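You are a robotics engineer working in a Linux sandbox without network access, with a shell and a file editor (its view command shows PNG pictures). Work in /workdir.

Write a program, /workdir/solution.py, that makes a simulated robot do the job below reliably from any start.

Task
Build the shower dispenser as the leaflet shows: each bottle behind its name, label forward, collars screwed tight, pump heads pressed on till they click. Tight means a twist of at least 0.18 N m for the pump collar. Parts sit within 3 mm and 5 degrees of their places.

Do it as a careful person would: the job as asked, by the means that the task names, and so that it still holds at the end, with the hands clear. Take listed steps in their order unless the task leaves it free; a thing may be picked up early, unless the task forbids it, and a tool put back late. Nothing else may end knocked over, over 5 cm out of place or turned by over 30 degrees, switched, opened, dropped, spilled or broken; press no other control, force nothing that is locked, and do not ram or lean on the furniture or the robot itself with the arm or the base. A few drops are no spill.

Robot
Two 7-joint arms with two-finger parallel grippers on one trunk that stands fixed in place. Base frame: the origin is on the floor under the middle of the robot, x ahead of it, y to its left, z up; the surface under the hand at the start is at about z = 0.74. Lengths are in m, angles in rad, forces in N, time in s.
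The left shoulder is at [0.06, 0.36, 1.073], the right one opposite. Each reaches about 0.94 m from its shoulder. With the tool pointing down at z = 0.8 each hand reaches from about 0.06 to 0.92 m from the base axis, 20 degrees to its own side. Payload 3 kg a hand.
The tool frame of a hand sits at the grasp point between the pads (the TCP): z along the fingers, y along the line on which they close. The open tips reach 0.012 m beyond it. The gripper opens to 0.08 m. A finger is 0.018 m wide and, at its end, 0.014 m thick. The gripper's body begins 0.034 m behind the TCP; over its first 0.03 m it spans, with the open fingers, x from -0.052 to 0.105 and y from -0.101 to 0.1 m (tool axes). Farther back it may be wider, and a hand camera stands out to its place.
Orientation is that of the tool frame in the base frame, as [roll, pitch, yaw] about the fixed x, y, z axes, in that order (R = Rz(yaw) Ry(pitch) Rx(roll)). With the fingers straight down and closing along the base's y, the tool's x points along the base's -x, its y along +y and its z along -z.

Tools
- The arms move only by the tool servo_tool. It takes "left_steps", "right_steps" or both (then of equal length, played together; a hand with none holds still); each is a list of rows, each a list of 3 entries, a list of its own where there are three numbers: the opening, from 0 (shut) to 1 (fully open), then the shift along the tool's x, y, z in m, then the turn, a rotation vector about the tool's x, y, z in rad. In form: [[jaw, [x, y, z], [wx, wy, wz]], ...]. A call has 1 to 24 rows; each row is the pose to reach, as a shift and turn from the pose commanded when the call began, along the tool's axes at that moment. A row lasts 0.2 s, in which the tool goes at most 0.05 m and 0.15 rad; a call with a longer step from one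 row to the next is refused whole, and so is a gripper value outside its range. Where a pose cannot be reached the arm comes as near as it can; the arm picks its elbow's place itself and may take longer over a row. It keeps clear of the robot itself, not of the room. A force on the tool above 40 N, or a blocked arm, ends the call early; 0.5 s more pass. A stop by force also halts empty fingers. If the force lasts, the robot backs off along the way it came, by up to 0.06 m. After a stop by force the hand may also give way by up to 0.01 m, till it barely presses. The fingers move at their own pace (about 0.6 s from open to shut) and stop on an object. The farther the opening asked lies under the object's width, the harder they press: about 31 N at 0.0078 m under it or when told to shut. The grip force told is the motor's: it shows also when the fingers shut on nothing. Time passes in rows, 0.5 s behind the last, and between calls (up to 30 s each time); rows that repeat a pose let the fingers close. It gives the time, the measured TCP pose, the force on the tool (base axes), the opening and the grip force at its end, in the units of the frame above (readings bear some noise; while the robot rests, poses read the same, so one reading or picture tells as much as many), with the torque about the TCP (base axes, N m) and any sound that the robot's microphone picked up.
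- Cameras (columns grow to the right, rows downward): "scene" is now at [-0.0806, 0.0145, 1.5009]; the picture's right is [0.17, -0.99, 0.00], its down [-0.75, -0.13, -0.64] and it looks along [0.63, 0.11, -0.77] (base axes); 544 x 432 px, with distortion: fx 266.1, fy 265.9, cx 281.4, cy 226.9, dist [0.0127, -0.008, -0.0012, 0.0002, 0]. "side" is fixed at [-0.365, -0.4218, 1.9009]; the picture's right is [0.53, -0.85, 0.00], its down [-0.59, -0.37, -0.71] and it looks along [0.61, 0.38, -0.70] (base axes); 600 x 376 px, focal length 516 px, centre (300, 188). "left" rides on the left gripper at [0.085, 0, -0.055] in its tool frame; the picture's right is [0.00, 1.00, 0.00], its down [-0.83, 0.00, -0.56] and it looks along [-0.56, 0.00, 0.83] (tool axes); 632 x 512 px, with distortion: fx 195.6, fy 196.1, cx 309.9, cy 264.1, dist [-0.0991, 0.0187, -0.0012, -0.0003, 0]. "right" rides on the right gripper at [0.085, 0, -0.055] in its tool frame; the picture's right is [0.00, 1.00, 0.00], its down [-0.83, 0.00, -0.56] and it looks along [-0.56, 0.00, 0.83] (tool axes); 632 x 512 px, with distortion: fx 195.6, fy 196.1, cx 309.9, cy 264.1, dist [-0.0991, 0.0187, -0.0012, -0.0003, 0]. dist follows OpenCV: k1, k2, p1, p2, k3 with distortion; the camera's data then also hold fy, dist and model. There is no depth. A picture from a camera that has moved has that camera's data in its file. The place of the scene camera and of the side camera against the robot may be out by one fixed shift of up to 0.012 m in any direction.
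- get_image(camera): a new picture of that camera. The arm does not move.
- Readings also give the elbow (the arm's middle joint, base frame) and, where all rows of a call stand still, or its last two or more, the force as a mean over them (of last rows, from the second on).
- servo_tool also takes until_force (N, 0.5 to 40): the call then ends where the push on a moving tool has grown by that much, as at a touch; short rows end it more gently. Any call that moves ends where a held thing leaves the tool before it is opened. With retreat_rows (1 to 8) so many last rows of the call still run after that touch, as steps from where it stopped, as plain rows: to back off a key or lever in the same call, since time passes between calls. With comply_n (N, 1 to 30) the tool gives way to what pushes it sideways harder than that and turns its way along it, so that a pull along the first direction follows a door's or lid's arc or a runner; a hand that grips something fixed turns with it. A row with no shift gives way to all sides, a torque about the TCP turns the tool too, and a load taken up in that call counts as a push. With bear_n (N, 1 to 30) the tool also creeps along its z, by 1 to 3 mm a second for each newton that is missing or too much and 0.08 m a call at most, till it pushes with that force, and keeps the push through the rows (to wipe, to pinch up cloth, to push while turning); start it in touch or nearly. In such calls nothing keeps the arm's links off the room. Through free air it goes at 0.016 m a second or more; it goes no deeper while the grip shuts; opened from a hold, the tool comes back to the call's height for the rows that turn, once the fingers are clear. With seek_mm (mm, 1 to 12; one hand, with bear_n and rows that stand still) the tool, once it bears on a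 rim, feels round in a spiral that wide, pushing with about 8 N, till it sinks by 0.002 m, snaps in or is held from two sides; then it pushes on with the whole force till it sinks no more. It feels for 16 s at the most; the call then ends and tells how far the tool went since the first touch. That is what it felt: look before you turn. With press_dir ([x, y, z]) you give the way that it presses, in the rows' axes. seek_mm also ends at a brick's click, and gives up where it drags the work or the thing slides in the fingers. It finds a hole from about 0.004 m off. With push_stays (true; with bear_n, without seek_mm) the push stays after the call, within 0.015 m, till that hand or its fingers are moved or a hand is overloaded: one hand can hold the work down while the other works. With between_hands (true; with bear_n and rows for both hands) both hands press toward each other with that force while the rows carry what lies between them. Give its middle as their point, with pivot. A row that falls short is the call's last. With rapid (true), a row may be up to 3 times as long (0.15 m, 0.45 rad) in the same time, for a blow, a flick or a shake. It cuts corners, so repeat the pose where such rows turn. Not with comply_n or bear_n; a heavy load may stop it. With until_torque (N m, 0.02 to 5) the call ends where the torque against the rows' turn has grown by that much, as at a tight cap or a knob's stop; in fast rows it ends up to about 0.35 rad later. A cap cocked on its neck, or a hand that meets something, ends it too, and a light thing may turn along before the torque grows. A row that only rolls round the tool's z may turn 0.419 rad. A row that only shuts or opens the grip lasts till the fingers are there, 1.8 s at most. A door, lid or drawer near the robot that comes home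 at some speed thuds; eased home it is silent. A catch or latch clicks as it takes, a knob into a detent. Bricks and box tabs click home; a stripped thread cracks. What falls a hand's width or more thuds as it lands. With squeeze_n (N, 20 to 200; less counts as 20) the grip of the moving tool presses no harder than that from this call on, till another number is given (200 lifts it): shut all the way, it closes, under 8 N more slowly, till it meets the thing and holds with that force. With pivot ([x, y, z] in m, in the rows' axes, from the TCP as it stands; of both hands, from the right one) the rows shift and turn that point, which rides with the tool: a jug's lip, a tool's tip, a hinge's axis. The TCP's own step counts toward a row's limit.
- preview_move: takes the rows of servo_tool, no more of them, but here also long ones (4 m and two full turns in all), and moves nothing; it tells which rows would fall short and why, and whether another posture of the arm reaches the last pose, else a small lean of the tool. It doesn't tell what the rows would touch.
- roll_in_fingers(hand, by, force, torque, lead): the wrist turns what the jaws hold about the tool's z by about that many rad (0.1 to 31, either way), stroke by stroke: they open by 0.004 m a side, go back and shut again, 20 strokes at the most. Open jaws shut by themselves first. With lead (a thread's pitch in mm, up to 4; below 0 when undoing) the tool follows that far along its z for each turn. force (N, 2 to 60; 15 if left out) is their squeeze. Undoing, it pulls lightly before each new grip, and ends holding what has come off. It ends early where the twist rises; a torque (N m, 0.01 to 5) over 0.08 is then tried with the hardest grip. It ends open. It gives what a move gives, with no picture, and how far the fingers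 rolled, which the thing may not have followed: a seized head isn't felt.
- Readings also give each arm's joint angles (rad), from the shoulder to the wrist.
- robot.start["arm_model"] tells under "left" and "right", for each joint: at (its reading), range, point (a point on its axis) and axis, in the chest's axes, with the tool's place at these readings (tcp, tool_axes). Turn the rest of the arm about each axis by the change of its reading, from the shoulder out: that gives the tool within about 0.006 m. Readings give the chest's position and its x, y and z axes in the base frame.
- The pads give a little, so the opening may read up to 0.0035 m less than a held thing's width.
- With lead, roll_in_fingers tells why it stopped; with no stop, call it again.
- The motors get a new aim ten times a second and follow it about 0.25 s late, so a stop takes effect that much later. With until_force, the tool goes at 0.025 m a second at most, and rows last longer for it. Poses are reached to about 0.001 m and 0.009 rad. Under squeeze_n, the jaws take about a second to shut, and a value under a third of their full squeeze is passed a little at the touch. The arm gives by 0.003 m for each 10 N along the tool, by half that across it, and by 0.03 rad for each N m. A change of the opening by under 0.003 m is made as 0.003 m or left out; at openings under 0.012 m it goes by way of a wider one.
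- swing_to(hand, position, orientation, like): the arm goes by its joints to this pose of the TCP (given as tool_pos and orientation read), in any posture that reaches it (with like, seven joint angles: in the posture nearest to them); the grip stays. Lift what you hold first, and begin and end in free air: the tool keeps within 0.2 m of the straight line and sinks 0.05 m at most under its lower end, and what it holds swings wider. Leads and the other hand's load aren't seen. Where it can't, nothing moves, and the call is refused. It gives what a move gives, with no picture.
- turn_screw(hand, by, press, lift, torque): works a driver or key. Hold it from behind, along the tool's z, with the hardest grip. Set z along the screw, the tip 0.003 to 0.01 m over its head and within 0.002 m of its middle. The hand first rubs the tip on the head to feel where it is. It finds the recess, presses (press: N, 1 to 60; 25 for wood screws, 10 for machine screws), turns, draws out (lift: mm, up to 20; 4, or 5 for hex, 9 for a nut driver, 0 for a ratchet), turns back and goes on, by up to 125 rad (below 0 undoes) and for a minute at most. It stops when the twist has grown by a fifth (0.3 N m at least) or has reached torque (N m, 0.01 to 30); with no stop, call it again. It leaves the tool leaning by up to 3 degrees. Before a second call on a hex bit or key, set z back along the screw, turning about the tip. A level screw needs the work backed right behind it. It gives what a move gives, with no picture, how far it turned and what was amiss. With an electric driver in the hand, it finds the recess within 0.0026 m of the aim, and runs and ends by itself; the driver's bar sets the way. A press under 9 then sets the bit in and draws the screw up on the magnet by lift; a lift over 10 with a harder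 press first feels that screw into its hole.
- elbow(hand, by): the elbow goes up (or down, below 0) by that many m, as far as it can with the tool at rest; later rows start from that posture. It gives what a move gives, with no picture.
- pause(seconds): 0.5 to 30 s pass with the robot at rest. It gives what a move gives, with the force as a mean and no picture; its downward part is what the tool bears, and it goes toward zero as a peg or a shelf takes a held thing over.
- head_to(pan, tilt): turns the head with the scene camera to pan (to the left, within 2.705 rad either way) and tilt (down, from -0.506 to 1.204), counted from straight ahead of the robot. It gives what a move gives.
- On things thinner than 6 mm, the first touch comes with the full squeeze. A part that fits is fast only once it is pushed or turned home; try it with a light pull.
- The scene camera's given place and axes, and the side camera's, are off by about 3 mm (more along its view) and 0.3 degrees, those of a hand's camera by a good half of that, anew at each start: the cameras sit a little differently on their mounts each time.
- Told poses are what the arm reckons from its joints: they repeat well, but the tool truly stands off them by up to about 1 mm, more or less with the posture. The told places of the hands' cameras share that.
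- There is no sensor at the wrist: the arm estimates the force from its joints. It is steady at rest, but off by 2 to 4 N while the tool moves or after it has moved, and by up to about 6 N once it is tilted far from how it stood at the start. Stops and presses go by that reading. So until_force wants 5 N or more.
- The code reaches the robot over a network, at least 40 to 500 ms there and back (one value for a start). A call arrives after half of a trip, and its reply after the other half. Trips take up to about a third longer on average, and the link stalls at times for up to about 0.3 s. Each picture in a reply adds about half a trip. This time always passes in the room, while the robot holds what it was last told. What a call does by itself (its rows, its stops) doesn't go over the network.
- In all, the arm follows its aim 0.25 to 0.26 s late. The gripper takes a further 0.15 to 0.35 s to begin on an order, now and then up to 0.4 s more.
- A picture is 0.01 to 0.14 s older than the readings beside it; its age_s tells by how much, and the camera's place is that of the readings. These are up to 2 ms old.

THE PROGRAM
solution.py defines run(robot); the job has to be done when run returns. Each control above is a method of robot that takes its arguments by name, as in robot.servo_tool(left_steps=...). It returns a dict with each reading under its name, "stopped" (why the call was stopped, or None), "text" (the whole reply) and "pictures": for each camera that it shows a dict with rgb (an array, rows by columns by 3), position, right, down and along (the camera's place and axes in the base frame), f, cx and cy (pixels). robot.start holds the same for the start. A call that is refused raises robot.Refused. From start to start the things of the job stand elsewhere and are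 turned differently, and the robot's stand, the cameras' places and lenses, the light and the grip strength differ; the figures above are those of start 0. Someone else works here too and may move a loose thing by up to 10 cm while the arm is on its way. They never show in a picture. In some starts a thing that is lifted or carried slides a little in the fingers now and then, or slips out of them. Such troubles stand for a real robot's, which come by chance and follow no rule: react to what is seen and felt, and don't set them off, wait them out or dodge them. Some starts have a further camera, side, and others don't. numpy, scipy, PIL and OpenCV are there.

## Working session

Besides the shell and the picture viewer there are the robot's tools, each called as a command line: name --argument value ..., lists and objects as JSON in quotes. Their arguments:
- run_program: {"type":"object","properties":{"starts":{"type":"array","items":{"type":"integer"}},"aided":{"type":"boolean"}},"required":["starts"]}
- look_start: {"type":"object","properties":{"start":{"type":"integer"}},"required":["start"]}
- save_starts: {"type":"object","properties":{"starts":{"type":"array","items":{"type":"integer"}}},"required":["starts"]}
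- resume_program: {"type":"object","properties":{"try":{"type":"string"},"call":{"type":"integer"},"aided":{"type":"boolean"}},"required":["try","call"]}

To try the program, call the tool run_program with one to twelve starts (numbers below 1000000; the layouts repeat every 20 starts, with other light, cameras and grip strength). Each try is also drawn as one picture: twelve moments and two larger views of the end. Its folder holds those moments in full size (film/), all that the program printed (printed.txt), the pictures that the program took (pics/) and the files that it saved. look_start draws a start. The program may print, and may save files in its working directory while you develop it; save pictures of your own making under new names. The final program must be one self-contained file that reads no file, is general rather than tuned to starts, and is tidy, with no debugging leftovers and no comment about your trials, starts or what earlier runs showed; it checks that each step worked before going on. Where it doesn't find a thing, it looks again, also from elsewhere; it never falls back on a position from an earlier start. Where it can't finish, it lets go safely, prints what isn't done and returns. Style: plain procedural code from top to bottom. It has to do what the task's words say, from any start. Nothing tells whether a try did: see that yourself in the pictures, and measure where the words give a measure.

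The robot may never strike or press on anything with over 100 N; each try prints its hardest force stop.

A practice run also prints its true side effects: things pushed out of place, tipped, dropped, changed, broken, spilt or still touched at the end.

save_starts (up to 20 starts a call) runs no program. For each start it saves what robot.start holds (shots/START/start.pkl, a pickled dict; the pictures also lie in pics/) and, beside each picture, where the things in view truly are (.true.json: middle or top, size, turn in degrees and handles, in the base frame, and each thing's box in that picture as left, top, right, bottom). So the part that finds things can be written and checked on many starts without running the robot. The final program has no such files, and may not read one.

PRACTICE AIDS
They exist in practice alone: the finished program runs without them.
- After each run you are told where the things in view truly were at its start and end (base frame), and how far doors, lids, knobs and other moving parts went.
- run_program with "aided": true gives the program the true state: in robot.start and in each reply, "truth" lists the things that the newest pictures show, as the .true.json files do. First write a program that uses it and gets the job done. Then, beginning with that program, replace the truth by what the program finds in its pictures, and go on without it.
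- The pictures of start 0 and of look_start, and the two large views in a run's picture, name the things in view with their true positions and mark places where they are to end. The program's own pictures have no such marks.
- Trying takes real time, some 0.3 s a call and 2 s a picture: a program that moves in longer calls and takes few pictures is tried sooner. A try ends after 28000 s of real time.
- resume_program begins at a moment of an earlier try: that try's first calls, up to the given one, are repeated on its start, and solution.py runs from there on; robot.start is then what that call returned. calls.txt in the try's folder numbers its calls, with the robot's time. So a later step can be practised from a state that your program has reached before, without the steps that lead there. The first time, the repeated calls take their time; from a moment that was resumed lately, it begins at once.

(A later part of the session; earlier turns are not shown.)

```bash
cd /workdir && python3 tmp/sum.py '050_*' | cut -c1-190 | grep -v "  tw " | grep -v "locate" | head -230
```

```text
===== 050_start360 1714 #648  END cpu 1149
  [collar 1] 480 #280  NOTE DROP collar at 0.40
  [collar 1] 480 #281  HEARD thud
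  [collar 1] 483 #282  TROUBLE INJECTED drop
  [collar 1] 484 #283  LOSE collar
  [collar 1] 495 #291  NOTE round collar (-15.3 -141.1 0.0 y-0 l0.0) cpu 1 [('pump collar', array([ -0.,  68., 121.]), -59.0, 0), ('pump collar', array([ -15., -14
  [collar 1] 528 #303  NOTE DROP collar at 0.76
  [collar 1] 532 #305  TROUBLE INJECTED drop
  [collar 1] 534 #306  LOSE collar
  [collar 1] 544 #314  NOTE round collar (-129.4 25.0 19.7 y90 l114.3) cpu 50 [('pump collar', array([ -0.,  68., 121.]), -59.0, 0), ('pump collar', array([ -15., 
  [collar 1] 580 #317  RELAY None
  [collar 1] 580 #317  NOTE relay cpu 11
  [collar 1] 580 #317  NOTE PUSH right cost -8.3 tilt 12 yaw 60 open 80 top True slide [-60.6 -35. ] (-15.3 -141.1 0.0 y-0 l0.0)
  [collar 1] 580 #317  NOTE push cpu 9
  [collar 1] 623 #323  LOSE collar
  [collar 1] 634 #331  NOTE round collar (-39.7 -160.9 16.4 y-143 l90.7) cpu 3 [('pump collar', array([ -0.,  68., 121.]), -59.0, 0), ('pump collar', array([ -33.,
  [collar 1] 634 #331  NOT YET collar (-39.7 -160.9 16.4 y-143 l90.7) err [-6.2 -2.9 21.1] y-171 true tilt 90 cpu 166
  [collar 1] 634 #331  RELAY (-67.1 100.0 17.0 y-90 l90.0)
  [collar 1] 634 #331  NOTE relay cpu 102
  [collar 1] 671 #335  TROUBLE the collar is not quite where it was
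  [collar 1] 679 #341  RELAY (-150.7 -96.0 14.3 y-86 l35.0)
  [collar 1] 679 #341  NOTE relay cpu 36
  [collar 1] 746 #367  LOSE collar
  [collar 1] 759 #377  NOTE round collar (-151.4 -92.4 -0.1 y-0 l0.1) cpu 1 [('pump collar', array([ -0.,  68., 121.]), -59.0, 0), ('pump collar', array([-151.,  -
  [collar 1] 759 #377  NOT YET collar (-151.4 -92.4 -0.1 y-0 l0.1) err [ 0.1 -0.4 -0.4] y-74 true tilt 0 cpu 308
  [collar 1] 767 #381  LOSE collar
  [collar 1] 767 #381  TROUBLE a part has been moved
  [collar 1] 780 #390  NOTE round collar (-45.2 -55.3 26.0 y-0 l57.5) cpu 43 [('pump collar', array([ -0.,  68., 121.]), -59.0, 0), ('pump collar', array([-151.,  
  [collar 0] 954 #463  RELAY None
  [collar 0] 954 #463  NOTE relay cpu 13
  [collar 0] 954 #463  NOTE PUSH right cost -7.8 tilt 12 yaw -0 open 80 top True slide [-70.   0.] (-45.2 -55.3 26.0 y-0 l57.5)
  [collar 0] 954 #463  NOTE push cpu 16
  [collar 0] 1000 #470  LOSE collar
  [collar 0] 1012 #478  NOTE round collar (-137.4 25.8 21.7 y103 l125.4) cpu 19 [('pump collar', array([ -0.,  68., 121.]), -59.0, 0), ('pump collar', array([ -0.,
  [collar 0] 1012 #478  NOT YET collar (-137.4 25.8 21.7 y103 l125.4) err [-137.    25.7  -92.6] y49 true tilt 0 cpu 424
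  [collar 0] 1012 #478  RELAY (-151.2 -93.1 24.1 y73 l100.0)
  [collar 0] 1012 #478  NOTE relay cpu 20
  [collar 0] 1054 #484  LOSE collar
  [collar 0] 1054 #484  TROUBLE a part has been moved
  [collar 0] 1067 #492  NOTE round collar (-40.9 56.2 15.7 y-0 l53.4) cpu 18 [('pump collar', array([ -0.,  68., 121.]), -59.0, 0), ('pump collar', array([ -0.,  -
  [collar 0] 1090 #495  RELAY None
  [collar 0] 1090 #495  NOTE relay cpu 12
  [collar 0] 1090 #495  NOTE PUSH right cost -7.0 tilt 24 yaw -0 open 6 top True slide [-70.   0.] (-40.9 56.2 15.7 y-0 l53.4)
  [collar 0] 1090 #495  NOTE push cpu 16
  [collar 0] 1138 #504  LOSE collar
  [collar 0] 1154 #515  NOTE round collar (27.5 -32.9 122.8 y-3 l145.9) cpu 45 [('pump collar', array([ -0.,  68., 121.]), -59.0, 0), ('pump collar', array([ -0., 
  [collar 0] 1154 #515  NOT YET collar (27.5 -32.9 122.8 y-3 l145.9) err [ 27.9 -32.8   8.5] y-57 true tilt 0 cpu 545
  [collar 0] 1154 #515  RELAY (-8.0 250.0 24.1 y-0 l100.0)
  [collar 0] 1154 #515  NOTE relay cpu 66
  [collar 0] 1196 #521  LOSE collar
  [collar 0] 1196 #521  TROUBLE a part has been moved
  [collar 0] 1208 #529  NOTE round collar (66.2 -186.4 96.3 y-1 l126.9) cpu 46 [('pump collar', array([ -0.,  68., 121.]), -59.0, 0), ('pump collar', array([ -0., 
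  [collar 0] 1243 #532  RELAY (-143.4 -302.4 24.1 y-77 l100.0)
  [collar 0] 1243 #532  NOTE relay cpu 53
  [collar 0] 1281 #538  LOSE collar
  [collar 0] 1281 #538  TROUBLE a part has been moved
  [collar 0] 1294 #547  NOTE round collar (-0.3 -119.0 33.2 y90 l116.4) cpu 41 [('pump collar', array([ -0.,  68., 121.]), -59.0, 0), ('pump collar', array([ -0., 
  [collar 0] 1329 #550  RELAY None
  [collar 0] 1329 #550  NOTE relay cpu 2
  [collar 0] 1329 #550  NOTE PUSH right cost -0.2 tilt 24 yaw 45 open 80 top True slide [-49.5 -49.5] (-0.3 -119.0 33.2 y90 l116.4)
  [collar 0] 1329 #550  NOTE push cpu 18
  [collar 0] 1363 #557  LOSE collar
  [collar 0] 1376 #567  NOTE round collar (-13.1 -132.3 29.8 y90 l64.7) cpu 40 [('pump collar', array([ -0.,  68., 121.]), -59.0, 0), ('pump collar', array([ -0., 
  [collar 0] 1376 #567  NOT YET collar (-13.1 -132.3 29.8 y90 l64.7) err [ -12.7 -132.2  -84.5] y36 true tilt 0 cpu 812
  [collar 0] 1376 #567  RELAY None
  [collar 0] 1376 #567  NOTE relay cpu 3
  [collar 0] 1376 #567  NOTE PUSH right cost -4.4 tilt 12 yaw 60 open 6 top True slide [-35.  -60.6] (-13.1 -132.3 29.8 y90 l64.7)
  [collar 0] 1376 #567  NOTE push cpu 12
  [collar 0] 1412 #571  LOSE collar
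  [collar 0] 1412 #571  TROUBLE a part has been moved
  [collar 0] 1425 #580  NOTE round collar (-128.8 -43.9 19.0 y88 l121.5) cpu 17 [('pump collar', array([ -0.,  68., 121.]), -59.0, 0), ('pump collar', array([ -0.,
  [collar 0] 1447 #583  RELAY (-22.1 300.0 17.0 y90 l90.0)
  [collar 0] 1447 #583  NOTE relay cpu 77
  [collar 0] 1488 #589  LOSE collar
  [collar 0] 1488 #589  TROUBLE a part has been moved
  [collar 0] 1500 #597  NOTE round collar (-31.6 -60.3 44.0 y1 l127.9) cpu 41 [('pump collar', array([ -0.,  68., 121.]), -59.0, 0), ('pump collar', array([ -0.,  
  [collar 0] 1536 #600  RELAY None
  [collar 0] 1536 #600  NOTE relay cpu 8
  [collar 0] 1536 #600  NOTE PUSH left cost -8.5 tilt 12 yaw -0 open 6 top True slide [-70.   0.] (-31.6 -60.3 44.0 y1 l127.9)
  [collar 0] 1536 #600  NOTE push cpu 13
  [collar 0] 1569 #606  LOSE collar
  [collar 0] 1580 #614  NOTE round collar (25.2 -176.0 15.3 y-155 l87.6) cpu 47 [('pump collar', array([ -0.,  68., 121.]), -59.0, 0), ('pump collar', array([ -0.,
  [collar 0] 1580 #614  NOT YET collar (25.2 -176.0 15.3 y-155 l87.6) err [  25.7 -176.   -99. ] y151 true tilt 0 cpu 1034
  [collar 0] 1580 #614  RELAY None
  [collar 0] 1580 #614  NOTE relay cpu 2
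  [collar 0] 1580 #614  NOTE PUSH right cost -9.0 tilt 0 yaw -0 open 80 top True slide [-67.6 -18.1] (25.2 -176.0 15.3 y-155 l87.6)
  [collar 0] 1580 #614  NOTE push cpu 6
  [collar 0] 1621 #620  LOSE collar
  [collar 0] 1621 #620  TROUBLE a part has been moved
  [collar 0] 1633 #628  NOTE round collar (-7.0 -118.5 33.9 y90 l115.9) cpu 45 [('pump collar', array([ -0.,  68., 121.]), -59.0, 0), ('pump collar', array([ -0., 
  [collar 0] 1669 #631  RELAY None
  [collar 0] 1669 #631  NOTE relay cpu 2
  [collar 0] 1669 #631  NOTE PUSH right cost -2.3 tilt 24 yaw 45 open 80 top True slide [-35.  -60.6] (-7.0 -118.5 33.9 y90 l115.9)
  [collar 0] 1669 #631  NOTE push cpu 14
  [collar 0] 1699 #638  LOSE collar
  [collar 0] 1714 #648  NOTE round collar (-13.2 -132.4 28.2 y91 l62.9) cpu 40 [('pump collar', array([ -0.,  68., 121.]), -59.0, 0), ('pump collar', array([ -0., 
  [collar 0] 1714 #648  NOT YET collar (-13.2 -132.4 28.2 y91 l62.9) err [ -12.8 -132.3  -86.1] y37 true tilt 0 cpu 1144
  [collar 0] 1714 #648  RELAY None
  [collar 0] 1714 #648  NOTE relay cpu 3
  [collar 0] Traceback (most recent call last):
  [collar 0] raise RuntimeError('too many')
  [collar 0] RuntimeError: too many
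    clicks 0
===== 050_start361 1404 #687  END cpu 712
  [bottle 2] 134 #76  TROUBLE stopped in row 5 (left hand): the held thing left the tool; the commanded pose is now the measured one
  [bottle 2] 135 #77  LOSE bottle
  [bottle 2] 145 #85  NOTE round bottle (-40.1 250.2 -0.0 y-0 l0.2) cpu 1 [('shampoo bottle', array([-40., 250.,  58.]), -90.0, 0), ('itioner bottle', array([-0., 
  [bottle 2] 164 #99  HEARD thud
  [bottle 2] 167 #99  TROUBLE stopped in row 10 (left hand): the held thing left the tool; the commanded pose is now the measured one
  [bottle 2] 168 #100  LOSE bottle
  [bottle 2] 177 #107  NOTE round bottle (-19.2 251.4 16.5 y24 l89.0) cpu 6 [('shampoo bottle', array([ 38., 251.,  19.]), -90.0, 90), ('itioner bottle', array([-0
  [bottle 2] 188 #110  RELAY (30.0 250.0 0.0 y-80 l0.0)
  [bottle 2] 188 #110  NOTE relay cpu 9
  [bottle 2] 222 #127  HEARD thud
  [bottle 2] 223 #127  TROUBLE stopped in row 3 (left hand): the held thing left the tool; the commanded pose is now the measured one
  [bottle 2] 225 #128  LOSE bottle
  [bottle 2] 236 #138  NOTE round bottle (-4.6 262.1 21.7 y-79 l89.5) cpu 7 [('shampoo bottle', array([-61., 251.,  23.]), 160.0, 90), ('itioner bottle', array([-0
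  [bottle 2] 247 #141  RELAY (-70.0 192.8 22.7 y170 l90.0)
  [bottle 2] 247 #141  NOTE relay cpu 12
  [bottle 2] 291 #164  NOT YET bottle (-70.0 191.9 21.9 y170 l89.3) err [-10.1 -57.4  21.7] y-88 true tilt 90 cpu 77
  [bottle 2] 291 #164  RELAY (-105.0 250.0 -0.0 y-80 l0.0)
  [bottle 2] 291 #164  NOTE relay cpu 5
  [bottle 2] 338 #196  NOT YET bottle (-104.7 251.0 0.2 y-80 l0.1) err [ 0.2 -0.4  0.1] y-0 true tilt 0 cpu 84
  [bottle 2] 359 #212  TROUBLE stopped in row 5 (left hand): the held thing left the tool; the commanded pose is now the measured one
  [bottle 2] 360 #213  LOSE bottle
  [bottle 2] 370 #221  NOTE round bottle (-105.3 251.6 0.0 y-79 l0.2) cpu 1 [('shampoo bottle', array([-105.,  252.,   58.]), -169.0, 0), ('itioner bottle', array(
  [collar 1] 689 #427  NOTE DROP collar at 0.83
  [collar 1] 693 #429  TROUBLE INJECTED drop
  [collar 1] 694 #430  LOSE collar
  [collar 1] 706 #439  NOTE round collar (-13.1 -75.1 47.8 y5 l99.7) cpu 25 [('pump collar', array([ -0.,  68., 121.]), -80.0, 0), ('pump collar', array([ -3., -62
  [collar 0] 867 #514  RELAY None
  [collar 0] 867 #514  NOTE relay cpu 6
  [collar 0] 867 #514  NOTE PUSH NONE (-13.1 -75.1 47.8 y5 l99.7)
  [collar 0] 867 #514  NOTE push cpu 44
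  [collar 0] 867 #514  LOSE collar
  [collar 0] 867 #514  TROUBLE there is no way to take the collar
  [collar 0] 909 #522  NOTE round collar (-130.4 22.6 20.5 y89 l123.5) cpu 50 [('pump collar', array([ -0.,  68., 121.]), -80.0, 0), ('pump collar', array([ -3., -
  [collar 0] 944 #525  RELAY (-22.1 250.0 17.0 y-90 l90.0)
  [collar 0] 944 #525  NOTE relay cpu 38
  [collar 0] 984 #531  LOSE collar
  [collar 0] 984 #531  TROUBLE a part has been moved
  [collar 0] 996 #539  NOTE round collar (-233.5 -6.3 0.3 y-178 l84.3) cpu 3 [('pump collar', array([ -0.,  68., 121.]), -80.0, 0), ('pump collar', array([ -3., -6
  [collar 0] 1004 #542  RELAY (-145.9 250.0 14.3 y-180 l35.0)
  [collar 0] 1004 #542  NOTE relay cpu 31
  [collar 0] 1040 #546  LOSE collar
  [collar 0] 1040 #546  TROUBLE a part has been moved
  [collar 0] 1052 #554  NOTE round collar None cpu 27 [('pump collar', array([ -0.,  68., 121.]), -80.0, 0), ('pump collar', array([ -3., -62., 141.]), -99.0, 46),
  [collar 0] 1142 #577  RELAY None
  [collar 0] 1142 #577  NOTE relay cpu 2
  [collar 0] 1142 #577  NOTE PUSH left cost -3.3 tilt 24 yaw -15 open 80 top True slide [-70.   0.] (208.7 161.2 -3.1 y17 l33.5)
  [collar 0] 1142 #577  NOTE push cpu 5
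  [collar 0] 1162 #585  NOTE the left forearm leant on something, up to 45 N
  [collar 0] 1166 #585  TROUBLE stopped in row 2 (left hand): the arm was blocked (forearm on something outside); the commanded pose is now the measured one
  [collar 0] 1166 #586  NOTE the left forearm leant on something, up to 7 N
  [collar 0] 1167 #587  NOTE the left forearm leant on something, up to 6 N
  [collar 0] 1174 #591  RELAY None
  [collar 0] 1174 #591  NOTE relay cpu 2
  [collar 0] 1174 #591  NOTE PUSH left cost -3.3 tilt 24 yaw -15 open 80 top True slide [-70.   0.] (208.7 161.2 -3.1 y17 l33.5)
  [collar 0] 1174 #591  NOTE push cpu 6
  [collar 0] 1189 #597  NOTE the left forearm leant on something, up to 45 N
  [collar 0] 1192 #597  TROUBLE stopped in row 2 (left hand): the arm was blocked (forearm on something outside); the commanded pose is now the measured one
  [collar 0] 1192 #598  NOTE the left forearm leant on something, up to 7 N
  [collar 0] 1194 #599  NOTE the left forearm leant on something, up to 6 N
  [collar 0] 1200 #603  RELAY None
  [collar 0] 1200 #603  NOTE relay cpu 2
  [collar 0] 1200 #603  NOTE PUSH left cost -3.2 tilt 24 yaw 15 open 80 top True slide [-70.   0.] (208.7 161.2 -3.1 y17 l33.5)
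  [collar 0] 1200 #603  NOTE push cpu 5
  [collar 0] 1216 #609  NOTE the left forearm leant on something, up to 10 N
  [collar 0] 1219 #609  TROUBLE stopped in row 2 (left hand): the arm was blocked; the commanded pose is now the measured one
  [collar 0] 1226 #615  RELAY None
  [collar 0] 1226 #615  NOTE relay cpu 2
  [collar 0] 1226 #615  NOTE PUSH left cost -3.2 tilt 24 yaw 15 open 80 top True slide [-70.   0.] (208.7 161.2 -3.1 y17 l33.5)
  [collar 0] 1226 #615  NOTE push cpu 6
  [collar 0] 1243 #621  NOTE the left forearm leant on something, up to 43 N
  [collar 0] 1247 #621  TROUBLE stopped in row 2 (left hand): the arm was blocked (forearm on something outside); the commanded pose is now the measured one
  [collar 0] 1247 #622  NOTE the left forearm leant on something, up to 5 N
  [collar 0] 1248 #623  NOTE the left forearm leant on something, up to 5 N
  [collar 0] 1254 #627  RELAY None
  [collar 0] 1254 #627  NOTE relay cpu 3
  [collar 0] 1254 #627  NOTE PUSH left cost -0.3 tilt 24 yaw -15 open 80 top True slide [-70.   0.] (208.7 161.2 -3.1 y17 l33.5)
  [collar 0] 1254 #627  NOTE push cpu 9
  [collar 0] 1275 #633  NOTE the left forearm leant on something, up to 45 N
  [collar 0] 1278 #633  TROUBLE stopped in row 2 (left hand): the arm was blocked (forearm on something outside); the commanded pose is now the measured one
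  [collar 0] 1278 #634  NOTE the left forearm leant on something, up to 10 N
  [collar 0] 1280 #635  NOTE the left forearm leant on something, up to 6 N
  [collar 0] 1285 #639  RELAY None
  [collar 0] 1285 #639  NOTE relay cpu 2
  [collar 0] 1285 #639  NOTE PUSH left cost -0.3 tilt 24 yaw -15 open 80 top True slide [-70.   0.] (208.7 161.2 -3.1 y17 l33.5)
  [collar 0] 1285 #639  NOTE push cpu 8
  [collar 0] 1303 #645  NOTE the left forearm leant on something, up to 45 N
  [collar 0] 1306 #645  TROUBLE stopped in row 2 (left hand): the arm was blocked (forearm on something outside); the commanded pose is now the measured one
  [collar 0] 1306 #646  NOTE the left forearm leant on something, up to 10 N
  [collar 0] 1308 #647  NOTE the left forearm leant on something, up to 10 N
  [collar 0] 1314 #651  RELAY None
  [collar 0] 1314 #651  NOTE relay cpu 3
  [collar 0] 1314 #651  NOTE PUSH left cost -0.2 tilt 24 yaw 15 open 80 top True slide [-70.   0.] (208.7 161.2 -3.1 y17 l33.5)
  [collar 0] 1314 #651  NOTE push cpu 9
  [collar 0] 1333 #657  NOTE the left forearm leant on something, up to 40 N
  [collar 0] 1337 #657  TROUBLE stopped in row 2 (left hand): the arm was blocked (forearm on something outside); the commanded pose is now the measured one
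  [collar 0] 1337 #658  NOTE the left forearm leant on something, up to 6 N
  [collar 0] 1338 #659  NOTE the left forearm leant on something, up to 6 N
  [collar 0] 1344 #663  RELAY None
  [collar 0] 1344 #663  NOTE relay cpu 2
  [collar 0] 1344 #663  NOTE PUSH left cost -0.2 tilt 24 yaw 15 open 80 top True slide [-70.   0.] (208.7 161.2 -3.1 y17 l33.5)
  [collar 0] 1344 #663  NOTE push cpu 8
  [collar 0] 1362 #669  NOTE the left forearm leant on something, up to 10 N
  [collar 0] 1364 #669  TROUBLE stopped in row 2 (left hand): the arm was blocked; the commanded pose is now the measured one
  [collar 0] 1372 #675  RELAY None
  [collar 0] 1372 #675  NOTE relay cpu 2
  [collar 0] 1372 #675  NOTE PUSH left cost 2.7 tilt 24 yaw -15 open 80 top True slide [-70.   0.] (208.7 161.2 -3.1 y17 l33.5)
  [collar 0] 1372 #675  NOTE push cpu 11
  [collar 0] 1393 #681  NOTE the left forearm leant on something, up to 45 N
  [collar 0] 1396 #681  TROUBLE stopped in row 2 (left hand): the arm was blocked (forearm on something outside); the commanded pose is now the measured one
  [collar 0] 1396 #682  NOTE the left forearm leant on something, up to 12 N
  [collar 0] 1398 #683  NOTE the left forearm leant on something, up to 9 N
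  [collar 0] 1404 #687  RELAY None
  [collar 0] 1404 #687  NOTE relay cpu 2
  [collar 0] Traceback (most recent call last):
  [collar 0] raise RuntimeError('too many')
  [collar 0] RuntimeError: too many
    clicks 0
===== 050_start362 1940 #1031  END cpu 1225
  [collar 1] 441 #267  NOTE DROP collar at 0.77
  [collar 1] 445 #269  TROUBLE INJECTED drop
  [collar 1] 447 #270  LOSE collar
  [collar 1] 457 #279  NOTE round collar (-51.8 15.3 16.9 y177 l90.6) cpu 3 [('pump collar', array([ -30., -175.,    8.]), -90.0, 0), ('pump collar', array([-44., 
  [collar 0] 580 #349  RELAY (-157.2 300.0 17.0 y90 l90.0)
  [collar 0] 580 #349  NOTE relay cpu 155
  [collar 0] 639 #372  LOSE collar
  [collar 0] 648 #380  NOTE round collar (-156.1 299.9 16.4 y1 l89.7) cpu 3 [('pump collar', array([ -0.,   0., 122.]), -101.0, 0), ('pump collar', array([-149.,  
```

```bash
cd /workdir && python3 tmp/sum.py '050_start36[2-5]' | cut -c1-150 | grep -v "  tw " | grep -v "locate\|LOSE\|relay cpu\|push cpu\|INJECTED\|NOT YET" | sed 's/\[(.pump.*//' | head -190
```

```text
===== 050_start362 1940 #1031  END cpu 1225
  [collar 1] 441 #267  NOTE DROP collar at 0.77
  [collar 1] 457 #279  NOTE round collar (-51.8 15.3 16.9 y177 l90.6) cpu 3 
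  [collar 0] 580 #349  RELAY (-157.2 300.0 17.0 y90 l90.0)
  [collar 0] 648 #380  NOTE round collar (-156.1 299.9 16.4 y1 l89.7) cpu 3 
  [collar 0] 648 #380  RELAY (25.9 300.0 14.3 y-0 l35.0)
  [collar 0] 705 #404  held change [13.5 -0.3 -5.7] [ -0.4 -13.1  -0. ] err [ 3.5  0.  -1.4] y-167 true tilt 34
  [collar 0] 708 #407  TROUBLE the collar is not seen in the fingers
  [collar 0] 734 #426  RELAY (-150.7 -96.0 14.3 y-56 l35.0)
  [collar 0] 766 #433  TROUBLE a part has been moved
  [collar 0] 778 #444  NOTE round collar (-151.1 277.3 16.5 y6 l89.4) cpu 3 
  [collar 0] 786 #447  RELAY (25.9 300.0 14.3 y-6 l35.0)
  [collar 0] 853 #483  NOTE round collar (21.6 300.7 -0.1 y-0 l0.0) cpu 1 
  [head 2] 1032 #597  held change [-0.5 -0.2 -0.7] [-0.   7.4 -0.7] err [ 0.4 -0.3 -0.5] y-2 true tilt 0
  [head 2] 1069 #624  held change [-1.3 -0.1  3.1] [ 0.1 -8.  -0.3] err [ 1.9 -0.4  3.8] y-0 true tilt 8
  [head 2] 1081 #636  NOTE PULL True 0.5708856271052202
  [head 2] 1097 #644  TROUBLE stopped in row 13 (left hand): the force on the tool passed its limit at 42 N (the readings are from after the stop); th
  [head 2] 1112 #654  TROUBLE a part has been moved
  [head 2] 1121 #661  NOTE round head (-15.2 29.2 39.8 y32 l89.1) cpu 20 
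  [head 2] 1166 #676  NOTE DROP head at 0.75
  [head 2] 1166 #677  HEARD thud
  [head 2] 1182 #688  NOTE round head (-91.1 15.7 10.0 y-88 l90.2) cpu 10 
  [head 2] 1277 #728  TROUBLE a head is not to be found
  [head 2] 1319 #735  NOTE round head (-19.4 -44.3 41.2 y-171 l90.3) cpu 24 
  [head 2] 1369 #752  caddy (0.3 -0.2 -0.0 y-0 l0.0) -0.23 0.37 0.69 LOST
  [head 2] 1376 #755  caddy (0.3 -0.2 -0.0 y-0 l0.0) -0.23 0.30 1.00 LOST
  [head 2] 1380 #756  TROUBLE the caddy is not to be seen
  [head 2] 1410 #772  TROUBLE a part has been moved
  [head 2] 1422 #781  NOTE round head (-152.8 -187.7 -0.0 y-11 l0.0) cpu 2 
  [head 2] 1463 #807  NOTE PULL False 0.2772161168608971
  [head 2] 1473 #817  NOTE PULL False 0.351218012049704
  [head 2] 1482 #827  NOTE PULL False 0.3181045901606965
  [head 2] 1492 #837  NOTE PULL False 0.30355184503097354
  [head 2] 1501 #847  NOTE PULL False 0.33744507185918643
  [head 2] 1502 #848  TROUBLE the head does not go in
  [head 2] 1554 #883  NOTE PULL False 0.30152890025190204
  [head 2] 1564 #893  NOTE PULL False 0.3181600455628205
  [head 2] 1573 #903  NOTE PULL False 0.2812406770070724
  [head 2] 1583 #913  NOTE PULL True 0.3005914296503062
  [head 2] 1588 #915  HEARD thud
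  [head 2] 1592 #918  TROUBLE the head is not where it was put
  [head 2] 1603 #926  NOTE round head (-59.2 95.1 8.8 y-116 l88.1) cpu 9 
  [head 2] 1617 #929  RELAY None
  [head 2] 1617 #929  NOTE PUSH NONE (-19.4 -44.3 41.2 y-171 l90.3)
  [head 2] 1617 #929  TROUBLE there is no way to take the head
  [head 2] 1633 #936  NOTE round head None cpu 23 
  [head 2] 1744 #976  TROUBLE a head is not to be found
  [head 2] 1785 #983  NOTE round head None cpu 24 
  [head 2] 1898 #1024  TROUBLE a head is not to be found
  [head 2] 1940 #1031  NOTE round head None cpu 23 
  [head 2] Traceback (most recent call last):
  [head 2] Traceback (most recent call last):
  [head 2] raise RuntimeError('not found')
  [head 2] RuntimeError: not found
    clicks 1
===== 050_start363 1138 #489  END cpu 740
  [bottle 0] 78 #35  HEARD thud
  [bottle 0] 79 #35  TROUBLE stopped in row 4 (left hand): the held thing left the tool; the commanded pose is now the measured one
  [bottle 0] 90 #43  NOTE round bottle (46.2 226.3 -0.0 y0 l0.4) cpu 1 [('shampoo bottle', array([-47., 237.,  58.]), -69.0, 0), ('itioner bottle', ar
  [collar 1] 473 #290  NOTE DROP collar at 0.34
  [collar 1] 473 #291  HEARD thud
  [collar 1] 487 #301  NOTE round collar (-15.5 -134.8 0.0 y0 l0.0) cpu 1 
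  [collar 1] 525 #313  NOTE DROP collar at 0.43
  [collar 1] 525 #314  HEARD thud
  [collar 1] 539 #324  NOTE round collar (-75.5 -157.9 14.1 y-180 l179.3) cpu 1 
  [collar 1] 545 #327  RELAY None
  [collar 1] 545 #327  NOTE PUSH right cost -5.7 tilt 24 yaw 15 open 6 top True slide [-35.  -60.6] (-15.5 -134.8 0.0 y0 l0.0)
  [collar 1] 599 #343  NOTE round collar (-15.3 -135.4 -0.0 y0 l0.0) cpu 1 
  [collar 1] 599 #343  RELAY None
  [collar 1] 599 #343  NOTE PUSH right cost -6.0 tilt 24 yaw 15 open 6 top True slide [-35.  -60.6] (-15.3 -135.4 -0.0 y0 l0.0)
  [collar 1] 655 #359  NOTE round collar (-15.1 -135.3 -0.0 y0 l0.0) cpu 1 
  [collar 1] 655 #359  RELAY None
  [collar 1] 655 #359  NOTE PUSH right cost -2.9 tilt 24 yaw 15 open 6 top True slide [-35.  -60.6] (-15.1 -135.3 -0.0 y0 l0.0)
  [collar 1] 713 #375  NOTE round collar (-14.9 -135.2 -0.0 y0 l0.0) cpu 1 
  [collar 1] 713 #375  RELAY None
  [collar 1] 713 #375  NOTE PUSH right cost -2.9 tilt 24 yaw 15 open 6 top True slide [-35.  -60.6] (-14.9 -135.2 -0.0 y0 l0.0)
  [collar 1] 768 #391  NOTE round collar (-14.9 -135.1 -0.0 y0 l0.0) cpu 1 
  [collar 1] 768 #391  RELAY None
  [collar 1] 768 #391  NOTE PUSH right cost -1.3 tilt 12 yaw 60 open 80 top True slide [-67.6  18.1] (-14.9 -135.1 -0.0 y0 l0.0)
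  [collar 1] 821 #405  NOTE round collar (-14.6 -136.3 -0.0 y0 l0.1) cpu 1 
  [collar 1] 821 #405  RELAY None
  [collar 1] 821 #405  NOTE PUSH right cost -3.2 tilt 12 yaw 75 open 80 top True slide [-67.6  18.1] (-14.6 -136.3 -0.0 y0 l0.1)
  [collar 1] 874 #419  NOTE round collar (-15.7 -136.1 -0.0 y0 l0.1) cpu 1 
  [collar 1] 874 #419  RELAY None
  [collar 1] 874 #419  NOTE PUSH right cost -3.5 tilt 12 yaw 75 open 80 top True slide [-67.6  18.1] (-15.7 -136.1 -0.0 y0 l0.1)
  [collar 1] 926 #433  NOTE round collar (-17.6 -135.9 -0.0 y0 l0.1) cpu 1 
  [collar 1] 926 #433  RELAY None
  [collar 1] 926 #433  NOTE PUSH right cost -2.6 tilt 12 yaw 60 open 80 top True slide [-67.6  18.1] (-17.6 -135.9 -0.0 y0 l0.1)
  [collar 1] 979 #447  NOTE round collar (-17.2 -136.4 -0.0 y0 l0.1) cpu 1 
  [collar 1] 979 #447  RELAY None
  [collar 1] 979 #447  NOTE PUSH right cost -1.0 tilt 12 yaw 75 open 80 top True slide [-67.6  18.1] (-17.2 -136.4 -0.0 y0 l0.1)
  [collar 1] 1032 #461  NOTE round collar (-18.0 -136.0 -0.0 y0 l0.1) cpu 1 
  [collar 1] 1032 #461  RELAY None
  [collar 1] 1032 #461  NOTE PUSH right cost -3.4 tilt 12 yaw 60 open 80 top True slide [-35.  -60.6] (-18.0 -136.0 -0.0 y0 l0.1)
  [collar 1] 1085 #475  NOTE round collar (-18.3 -136.1 -0.0 y0 l0.0) cpu 1 
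  [collar 1] 1085 #475  RELAY None
  [collar 1] 1085 #475  NOTE PUSH right cost -3.6 tilt 12 yaw 60 open 80 top True slide [-35.  -60.6] (-18.3 -136.1 -0.0 y0 l0.0)
  [collar 1] 1138 #489  NOTE round collar (-18.0 -135.9 -0.0 y0 l0.0) cpu 1 
  [collar 1] 1138 #489  RELAY None
  [collar 1] Traceback (most recent call last):
  [collar 1] raise RuntimeError('too many')
  [collar 1] RuntimeError: too many
    clicks 0
===== 050_start364 1640 #756  END cpu 506
  [bottle 2] 162 #77  HEARD thud
  [bottle 2] 165 #77  TROUBLE stopped in row 7 (left hand): the held thing left the tool; the commanded pose is now the measured one
  [bottle 2] 178 #85  NOTE round bottle (-30.0 165.8 0.0 y126 l0.2) cpu 1 [('shampoo bottle', array([-30., 167.,  59.]), -144.0, 0), ('itioner bottle'
  [bottle 2] 203 #99  TROUBLE stopped in row 4 (left hand): the held thing left the tool; the commanded pose is now the measured one
  [bottle 2] 218 #108  NOTE round bottle (-31.3 165.8 -0.1 y125 l0.3) cpu 1 [('shampoo bottle', array([-32., 167.,  59.]), -144.0, 0), ('itioner bottl
  [collar 1] 590 #309  NOTE DROP collar at 0.86
  [collar 1] 608 #320  NOTE round collar (-7.8 -33.9 123.8 y-180 l179.2) cpu 21 
  [collar 0] 823 #431  RELAY (-151.2 -193.1 24.1 y-167 l100.0)
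  [collar 0] 915 #470  NOTE round collar (-133.2 -201.6 17.2 y-82 l91.2) cpu 3 
  [collar 0] 915 #470  RELAY (-64.1 -300.0 14.3 y0 l35.0)
  [collar 0] 952 #475  TROUBLE the collar is not quite where it was
  [collar 0] 963 #481  RELAY (-146.1 -101.4 14.3 y142 l35.0)
  [collar 0] 1026 #500  held change [-0.3  0.   0.1] [ 0.4 -4.1  0. ] err [ 3.3 -2.5 10. ] y-22 true tilt 35
  [collar 0] 1057 #520  NOTE round collar (-141.9 -109.0 -0.0 y0 l0.0) cpu 1 
  [head 1] 1279 #630  NOTE DROP head at 0.52
  [head 1] 1279 #631  HEARD thud
  [head 1] 1297 #641  NOTE round head (-93.1 -61.4 8.9 y37 l87.1) cpu 20 
  [head 0] 1378 #674  RELAY (-158.5 303.1 10.1 y70 l90.0)
  [head 0] 1420 #680  TROUBLE the head is not quite where it was
  [head 0] 1428 #685  RELAY (-158.5 253.1 10.1 y-110 l90.0)
  [head 0] 1483 #699  held change [ 0.3 -0.  -2.6] [  1.3  -4.3 -14.5] err [-20.4   3.1  15.7] y-78 true tilt 87
  [head 0] 1511 #717  NOTE round head (-166.9 245.5 6.4 y-85 l86.8) cpu 13 
  [head 0] 1511 #717  RELAY (-159.0 200.0 10.1 y90 l90.0)
  [head 0] 1545 #721  TROUBLE the head is not quite where it was
  [head 0] 1563 #730  TROUBLE the head is not quite where it was
  [head 0] 1571 #735  RELAY (-158.5 303.1 10.1 y70 l90.0)
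  [head 0] 1597 #739  TROUBLE the head is not quite where it was
  [head 0] 1608 #744  RELAY None
  [head 0] 1608 #744  NOTE PUSH right cost -16.0 tilt 48 yaw 150 open 80 top False slide [ 17.3 -10. ] (-185.1 238.0 5.3 y-89 l91.5)
  [head 0] 1624 #748  NOTE right hand out of reach, approached as far as the arm can row 17 (row 17: the arm would meet the other arm; short by 0.025 
  [head 0] 1628 #748  TROUBLE the arm does not reach
  [head 0] 1630 #750  NOTE right hand out of reach, approached as far as the arm can row 1 (row 1: the arm would meet the other arm; short by 0.009 m 
  [head 0] 1631 #750  TROUBLE the arm does not reach
  [head 0] 1633 #752  NOTE right hand out of reach, approached as far as the arm can row 1 (row 1: the arm would meet the other arm; short by 0.009 m 
  [head 0] 1634 #752  TROUBLE the arm does not reach
  [head 0] 1636 #754  NOTE right hand out of reach, approached as far as the arm can row 1 (row 1: the arm would meet the other arm; short by 0.009 m 
  [head 0] 1637 #754  TROUBLE the arm does not reach
  [head 0] 1639 #756  NOTE right hand out of reach, approached as far as the arm can row 1 (row 1: the arm would meet the other arm; short by 0.036 m 
  [head 0] 1640 #756  TROUBLE the arm does not reach
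    clicks 2
===== 050_start365 1360 #610  END cpu 277
  [collar 2] 372 #193  NOTE DROP collar at 0.87
  [collar 2] 391 #205  NOTE round collar (-50.5 25.5 -0.0 y-0 l0.0) cpu 45 
  [collar 2] 463 #217  NOTE DROP collar at 0.01
  [collar 2] 463 #218  HEARD thud
  [collar 2] 480 #228  NOTE round collar (-13.4 -240.8 0.0 y-0 l0.0) cpu 1 
  [head 2] 1032 #467  NOTE DROP head at 0.04
  [head 2] 1032 #468  HEARD thud
  [head 2] 1048 #478  NOTE round head (-101.5 -261.0 -0.1 y2 l0.1) cpu 20 
  [head 1] 1155 #524  held change [ 0.7 -0.2 -0.3] [-0.1 -0.5  8.1] err [ 1.7  0.4 -0.2] y0 true tilt 0
  [head 0] 1211 #553  NOTE DROP head at 0.34
  [head 0] 1211 #554  HEARD thud
  [head 0] 1228 #564  NOTE round head (7.7 -91.6 46.9 y-3 l178.1) cpu 14 
  [head 0] 1249 #567  RELAY None
  [head 0] 1249 #567  NOTE PUSH NONE (7.7 -91.6 46.9 y-3 l178.1)
  [head 0] 1249 #567  TROUBLE there is no way to take the head
  [head 0] 1291 #574  NOTE round head (-70.8 -177.7 0.0 y-1 l0.1) cpu 2 
    clicks 3
```

```bash
cd /workdir && cat src/c_vision.py; cat tmp/slips.py
```

```text
# ---------------------------------------------------------------- edges in pictures

COARSE = ((8, (4, 3, 2)), (5, (2, 1.5, 1)), (3, (1, 0.7, 0.6)), (2, (0.6, 0.6)))
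FINE = COARSE[1:]


def camera_pose(picture):
    T = shift(*picture['position'])
    axes = np.array([picture['right'], picture['down'], picture['along']]).T
    T[:3, :3] = Rotation.from_matrix(axes).as_matrix()
    return T


def make_view(picture, hand, tool, opening):
    """A picture with its camera, and a field of its edges' directions as doubled angles."""
    smooth = cv2.GaussianBlur(np.asarray(picture['rgb'], np.float32), (0, 0), 0.7)
    gx, gy = (cv2.Sobel(smooth, -1, dx, 1 - dx, scale=1 / 8) for dx in (1, 0))
    xx, yy, xy = (gx * gx).sum(2), (gy * gy).sum(2), (gx * gy).sum(2)
    field = np.dstack([yy - xx, -2 * xy]) / (xx + yy + faint(smooth.mean(2)) ** 2)[..., None]
    view = dict(hand=hand, tool=tool, opening=opening, smooth=smooth, dist=[float(k) for k in picture['dist']],
                focal=np.float32([picture['f'], picture['fy']]), centre=np.float32([picture['cx'], picture['cy']]))
    for solid in hand_solids(opening):
        corners = pixels(view, apply(inv(world.mount[hand]), rims(solid, 0.005)[:, :3]))
        cv2.fillConvexPoly(field, cv2.convexHull(np.clip(corners, -2000, 2000).astype(np.int32)), (0, 0))
    view['field'] = cv2.GaussianBlur(field, (0, 0), 1.0)
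    return view


def faint(brightness):
    """The slope at which an edge counts half."""
    return 0.05 * brightness + 1.2


def camera_of(view):
    return view['tool'] @ world.mount[view['hand']]


def pixels(view, C):
    """Pixel positions of points given in the camera's axes."""
    k1, k2, p1, p2, k3 = view['dist']
    z = np.maximum(C[..., 2], 1e-3)
    x, y = np.clip(C[..., 0] / z, -4, 4), np.clip(C[..., 1] / z, -4, 4)
    r = x * x + y * y
    g = 1 + r * (k1 + r * (k2 + r * k3))
    return np.stack([x * g + 2 * p1 * x * y + p2 * (r + 2 * x * x),
                     y * g + 2 * p2 * x * y + p1 * (r + 2 * y * y)], -1) * view['focal'] + view['centre']


def sample(image, uv):
    return cv2.remap(image, uv.astype(np.float32), None, cv2.INTER_LINEAR)


def colours(view, P):
    return sample(view['smooth'], pixels(view, apply(inv(camera_of(view)), P))[None])[0]


def in_sight(P, view, blockers):
    """Which points the picture shows, past the hand itself and the given solids."""
    camera = camera_of(view)
    C = apply(inv(camera), P)
    uv = pixels(view, C)
    inside = (C[:, 2] > 0.02) & (uv > 8).all(1) & (uv < np.array(view['smooth'].shape[1::-1]) - 9).all(1)
    fingers = placed(hand_solids(view['opening']), view['tool'])
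    return inside & ~hidden(P, camera[:3, 3], blockers + fingers, 0.0004)


def outline(shape, pose, eye):
    """The edges that a shape turns toward the eye."""
    eye = apply(inv(pose), eye)
    edges = np.vstack([shape['edges']] + [flanks(s, eye, shape['step']) for s in shape['solids'] if s[0]])
    return carried(pose, edges[~hidden(edges[:, :3], eye, shape['solids'], -0.0002)])


def shown_edges(shape, pose, view, blockers):
    edges = outline(shape, pose, camera_of(view)[:3, 3])
    return edges[in_sight(edges[:, :3], view, blockers)]


def matches(view, edges, reach):
    """For each model point: how a shift of it moves it across its edge (px per m), and the
    offsets (px) and strengths of the picture's edges on that cross line."""
    camera = camera_of(view)
    C = apply(inv(camera), edges[:, :3])
    uv = pixels(view, C)
    J = np.stack([pixels(view, C + 1e-5 * axis) - uv for axis in camera[:3, :3]], -1) / 1e-5
    along = np.einsum('nij,nj->ni', J, edges[:, 3:])
    along /= norm(along, axis=1, keepdims=True) + 1e-9
    across = along[:, ::-1] * [1, -1]
    s = np.arange(-reach - 1.0, reach + 1.1, 0.5)
    line = uv[:, None] + across[:, None] * s[:, None]
    profile = sum(sample(view['smooth'], line + k * along[:, None]) for k in (-1, 0, 1)) / 3
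    slope = norm(profile[:, 2:] - profile[:, :-2], axis=2)
    a, b, c = slope[:, :-2], slope[:, 1:-1], slope[:, 2:]
    peak = (b > a) & (b >= c)
    # Overexposed white spreads a little beyond its true edge.
    glare = 0.35 * np.diff(1.0 * (profile[:, [0, -1]].mean(2) > 251))
    offset = peak * (s[2:-2] + glare + 0.25 * (a - c) / np.minimum(a - 2 * b + c, -1e-6))
    strength = peak * b ** 2 / (b ** 2 + faint(profile[:, 2:-2].mean(2)) ** 2)
    return np.einsum('ni,nij->nj', across, J), offset, strength


def levers(frame, edges, rate):
    """How the points' offsets change with a small shift and turn in the axes of frame."""
    rate = rate @ frame[:3, :3]
    return np.hstack([rate, np.cross(apply(inv(frame), edges[:, :3]), rate)])


def settle(rows, sigma, gone, spreads):
    """The robust least squares step that lays model points on picture edges, held back by a
    prior of width sigma, and how well each point then lies on an edge."""
    J, offset, strength = (np.vstack(part) for part in zip(*rows))
    stiffness = 1 / np.square(sigma)
    step = np.zeros(len(sigma))
    for spread in spreads:
        weight = strength * np.exp(-0.5 * ((offset - (J @ step)[:, None]) / spread) ** 2)
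        total = weight.sum(1)
        A = J * (total / (total + 0.15))[:, None]
        target = (weight * offset).sum(1) / (total + 1e-9)
        step = np.linalg.solve(A.T @ J + np.diag(stiffness), A.T @ target - stiffness * gone)
    return step, weight.max(1)


def fit(shape, pose, views, blockers, frame, sigma, schedule=FINE):
    """Moves pose, within sigma in the axes of frame, till the shape lies on the pictures' edges.
    Gives the pose, the share of the shown edges that the pictures bear out, and how much of the
    shape they show, 1 being about one whole view."""
    gone = np.zeros(6)
    for reach, spreads in schedule:
        rows = []
        for view in views:
            edges = shown_edges(shape, pose, view, blockers)
            if len(edges):
                rate, offset, strength = matches(view, edges, reach)
                rows.append((levers(frame, edges, rate), offset, strength))
        if not rows:
            return pose, 0.0, 0.0
        step, support = settle(rows, sigma, gone, spreads)
        pose = frame @ twist(step) @ inv(frame) @ pose
        frame = frame @ twist(step)
        gone += step
    return pose, support.mean(), len(support) / len(outline(shape, pose, camera_of(view)[:3, 3]))


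def sweep(shape, pose, shifts, view):
    """How well the shape's edges lie along the picture's at each shift from pose."""
    camera = camera_of(view)
    edges = outline(shape, pose, camera[:3, 3])
    edges = carried(inv(camera), edges[::1 + len(edges) // 90])
    along = pixels(view, edges[:, :3] + 1e-4 * edges[:, 3:]) - pixels(view, edges[:, :3])
    angle = 2 * np.arctan2(along[:, 1], along[:, 0])
    C = np.float32(edges[:, None, :3]) + np.float32(shifts @ camera[:3, :3])
    field = sample(view['field'], pixels(view, C))
    return (np.cos(angle) @ field[..., 0] + np.sin(angle) @ field[..., 1]) / len(edges)


def search(shape, turns, spots, views, count, apart, cell=0.07):
    """The best poses among all turns at all spots, no two nearer than apart."""
    cells = np.unique((spots - spots.min(0)) // cell, axis=0, return_inverse=True)[1].ravel()
    scores = np.zeros((len(turns), len(spots)))
    for index in range(cells.max() + 1):
        members = cells == index
        middle = spots[members].mean(0)
        for i, turn in enumerate(turns):
            scores[i, members] = sum(sweep(shape, shift(*middle) @ turn, spots[members] - middle, view)
                                     for view in views)
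    best, poses = scores.max(0), []
    while len(poses) < count and best.max() > 0:
        j = best.argmax()
        poses.append(shift(*spots[j]) @ turns[scores[:, j].argmax()])
        best[norm(spots - spots[j], axis=1) <= apart] = 0
    return poses


# ---------------------------------------------------------------- the kit and the cameras

def of_kind(kind):
    return [t for t in world.things if t.kind == kind]


def solids_of(things):
    return [s for t in things if t.pose is not None for s in placed(SHAPES[t.kind]['solids'], t.pose)]


def blockers_for(thing):
    return (placed(FIXTURES, world.kit) + placed(CADDY['solids'], world.caddy)
            + solids_of(t for t in world.things if t is not thing))


def kit_model(caddy=np.eye(4)):
    """The board with the caddy at the given pose on it."""
    return dict(BOARD, solids=BOARD['solids'] + placed(CADDY['solids'], caddy),
                edges=np.vstack([BOARD['edges'], carried(caddy, CADDY['edges'])]))


def find_kit(views):
    """The kit's pose on the table, or None."""
    turns = [spin(z=yaw) for yaw in span(30 * DEG, 3 * DEG)]
    spots = grid(np.arange(0.4, 0.92, 0.008), span(0.36, 0.008), [0.752])
    fits = [fit(kit_model(), pose, views, [], pose, [0.02, 0.02, 0.005, 1e-5, 1e-5, 0.05], COARSE)
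            for pose in search(kit_model(), turns, spots, views, 4, 0.012, 0.2)]
    pose, support, _ = max(fits, key=lambda f: f[1], default=(None, 0, 0))
    return pose if support > 0.3 else None


def calibrate(hand, views, kit_sigma):
    """Finds how the camera really sits on the hand, from its own pads and from the kit.
    Gives the kit's pose as this arm reckons it."""
    sigma = np.r_[0.002, 0.002, 0.004, 0.004, 0.004, 0.004, [kit_sigma] * 3, 1e-5, 1e-5, 5 * kit_sigma]
    kit, gone = world.kit, np.zeros(12)
    for reach, spreads in ((10, (6, 5, 4)),) + COARSE + COARSE[-1:]:
        rows = []
        for view in views:
            kit_edges = shown_edges(kit_model(), kit, view, [])
            pads = carried(view['tool'], pad_edges(view['opening']))
            for edges, on_kit in ((kit_edges, 1), (pads, 0)):
                rate, offset, strength = matches(view, edges, reach)
                J = np.hstack([-levers(camera_of(view), edges, rate), on_kit * levers(kit, edges, rate)])
                rows.append((J, offset, strength))
        step, support = settle(rows, sigma, gone, spreads)
        world.mount[hand] = world.mount[hand] @ twist(step[:6])
        kit = kit @ twist(step[6:])
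        gone += step
    if support.mean() < 0.35:
        raise Trouble('the kit does not look as it should')
    return kit


def align(view):
    """Takes the arm's small error of place out of a view, by the kit that it shows."""
    kit, _, _ = fit(kit_model(inv(world.kit) @ world.caddy), world.kit, [view], solids_of(world.things),
                    view['tool'], [0.0005] * 3 + [0.0015] * 3, COARSE[2:])
    correction = world.kit @ inv(kit)
    view['tool'] = correction @ view['tool']
    return correction


def follow_caddy(view):
    """Measures the caddy, which stands loose on the board, and moves along what sits in it.
    Gives that move, or None if the picture shows its place without it."""
    inside = [t for t in world.things if t.slot is not None]
    shape = dict(CADDY, solids=CADDY['solids'] + placed(solids_of(inside), inv(world.caddy)))
    blockers = placed(FIXTURES, world.kit) + solids_of(t for t in world.things if t.slot is None)

    def in_view(at):
        return len(shown_edges(shape, at, view, blockers)) >= 60

    if not in_view(world.caddy):
        return np.eye(4)
    pose, support, _ = fit(shape, world.caddy, [view], blockers, world.caddy, [0.0004] * 2 + [1e-5] * 3 + [0.005])
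    if support < 0.35:
        turns = [spin(z=yaw_of(world.caddy) + yaw) for yaw in span(45 * DEG, 3 * DEG)]
        spots = apply(world.caddy, grid(span(0.12, 0.003), span(0.12, 0.003), [0]))
        fits = [fit(shape, guess, [view], blockers, guess, [0.004] * 2 + [1e-5] * 3 + [0.05], COARSE)
                for guess in [pose] + search(shape, turns, spots, [view], 5, 0.01)]
        elsewhere, share, _ = max(fits, key=lambda f: f[1] * in_view(f[0]))
        if share > 0.45 and in_view(elsewhere):
            pose = elsewhere
        elif support < 0.24:
            return None
    change, world.caddy = pose @ inv(world.caddy), pose
    for thing in inside:
        thing.pose = change @ thing.pose
    return change
import glob,re,collections
tot=collections.Counter(); 
for f in sorted(glob.glob('/workdir/runs/*/log.txt')):
    kind=None; pn=None; ev=[]; n=0
    for l in open(f):
        m=re.search(r'#(\d+) ',l)
        if not m: continue
        c=int(m.group(1))
        if '== install' in l: kind=l.split('install ')[1].split()[0]
        if ' pick ' in l: tilt=(re.search(r'tilt (\d+)',l) or [0,'?'])[1]
        if 'picked' in l: pn=c; tot[kind]+=1; n+=1
        if 'TROUBLE' in l and ('left the' in l or 'not seen in the f' in l) and pn: ev.append('%s/p%d/+%d/r%s/t%s'%(kind,n,c-pn,(re.search(r'row (\d+)',l) or [0,'?'])[1],tilt)); pn=None
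    if ev: print(f.split('/')[-2],n,*ev)
print(tot)
```

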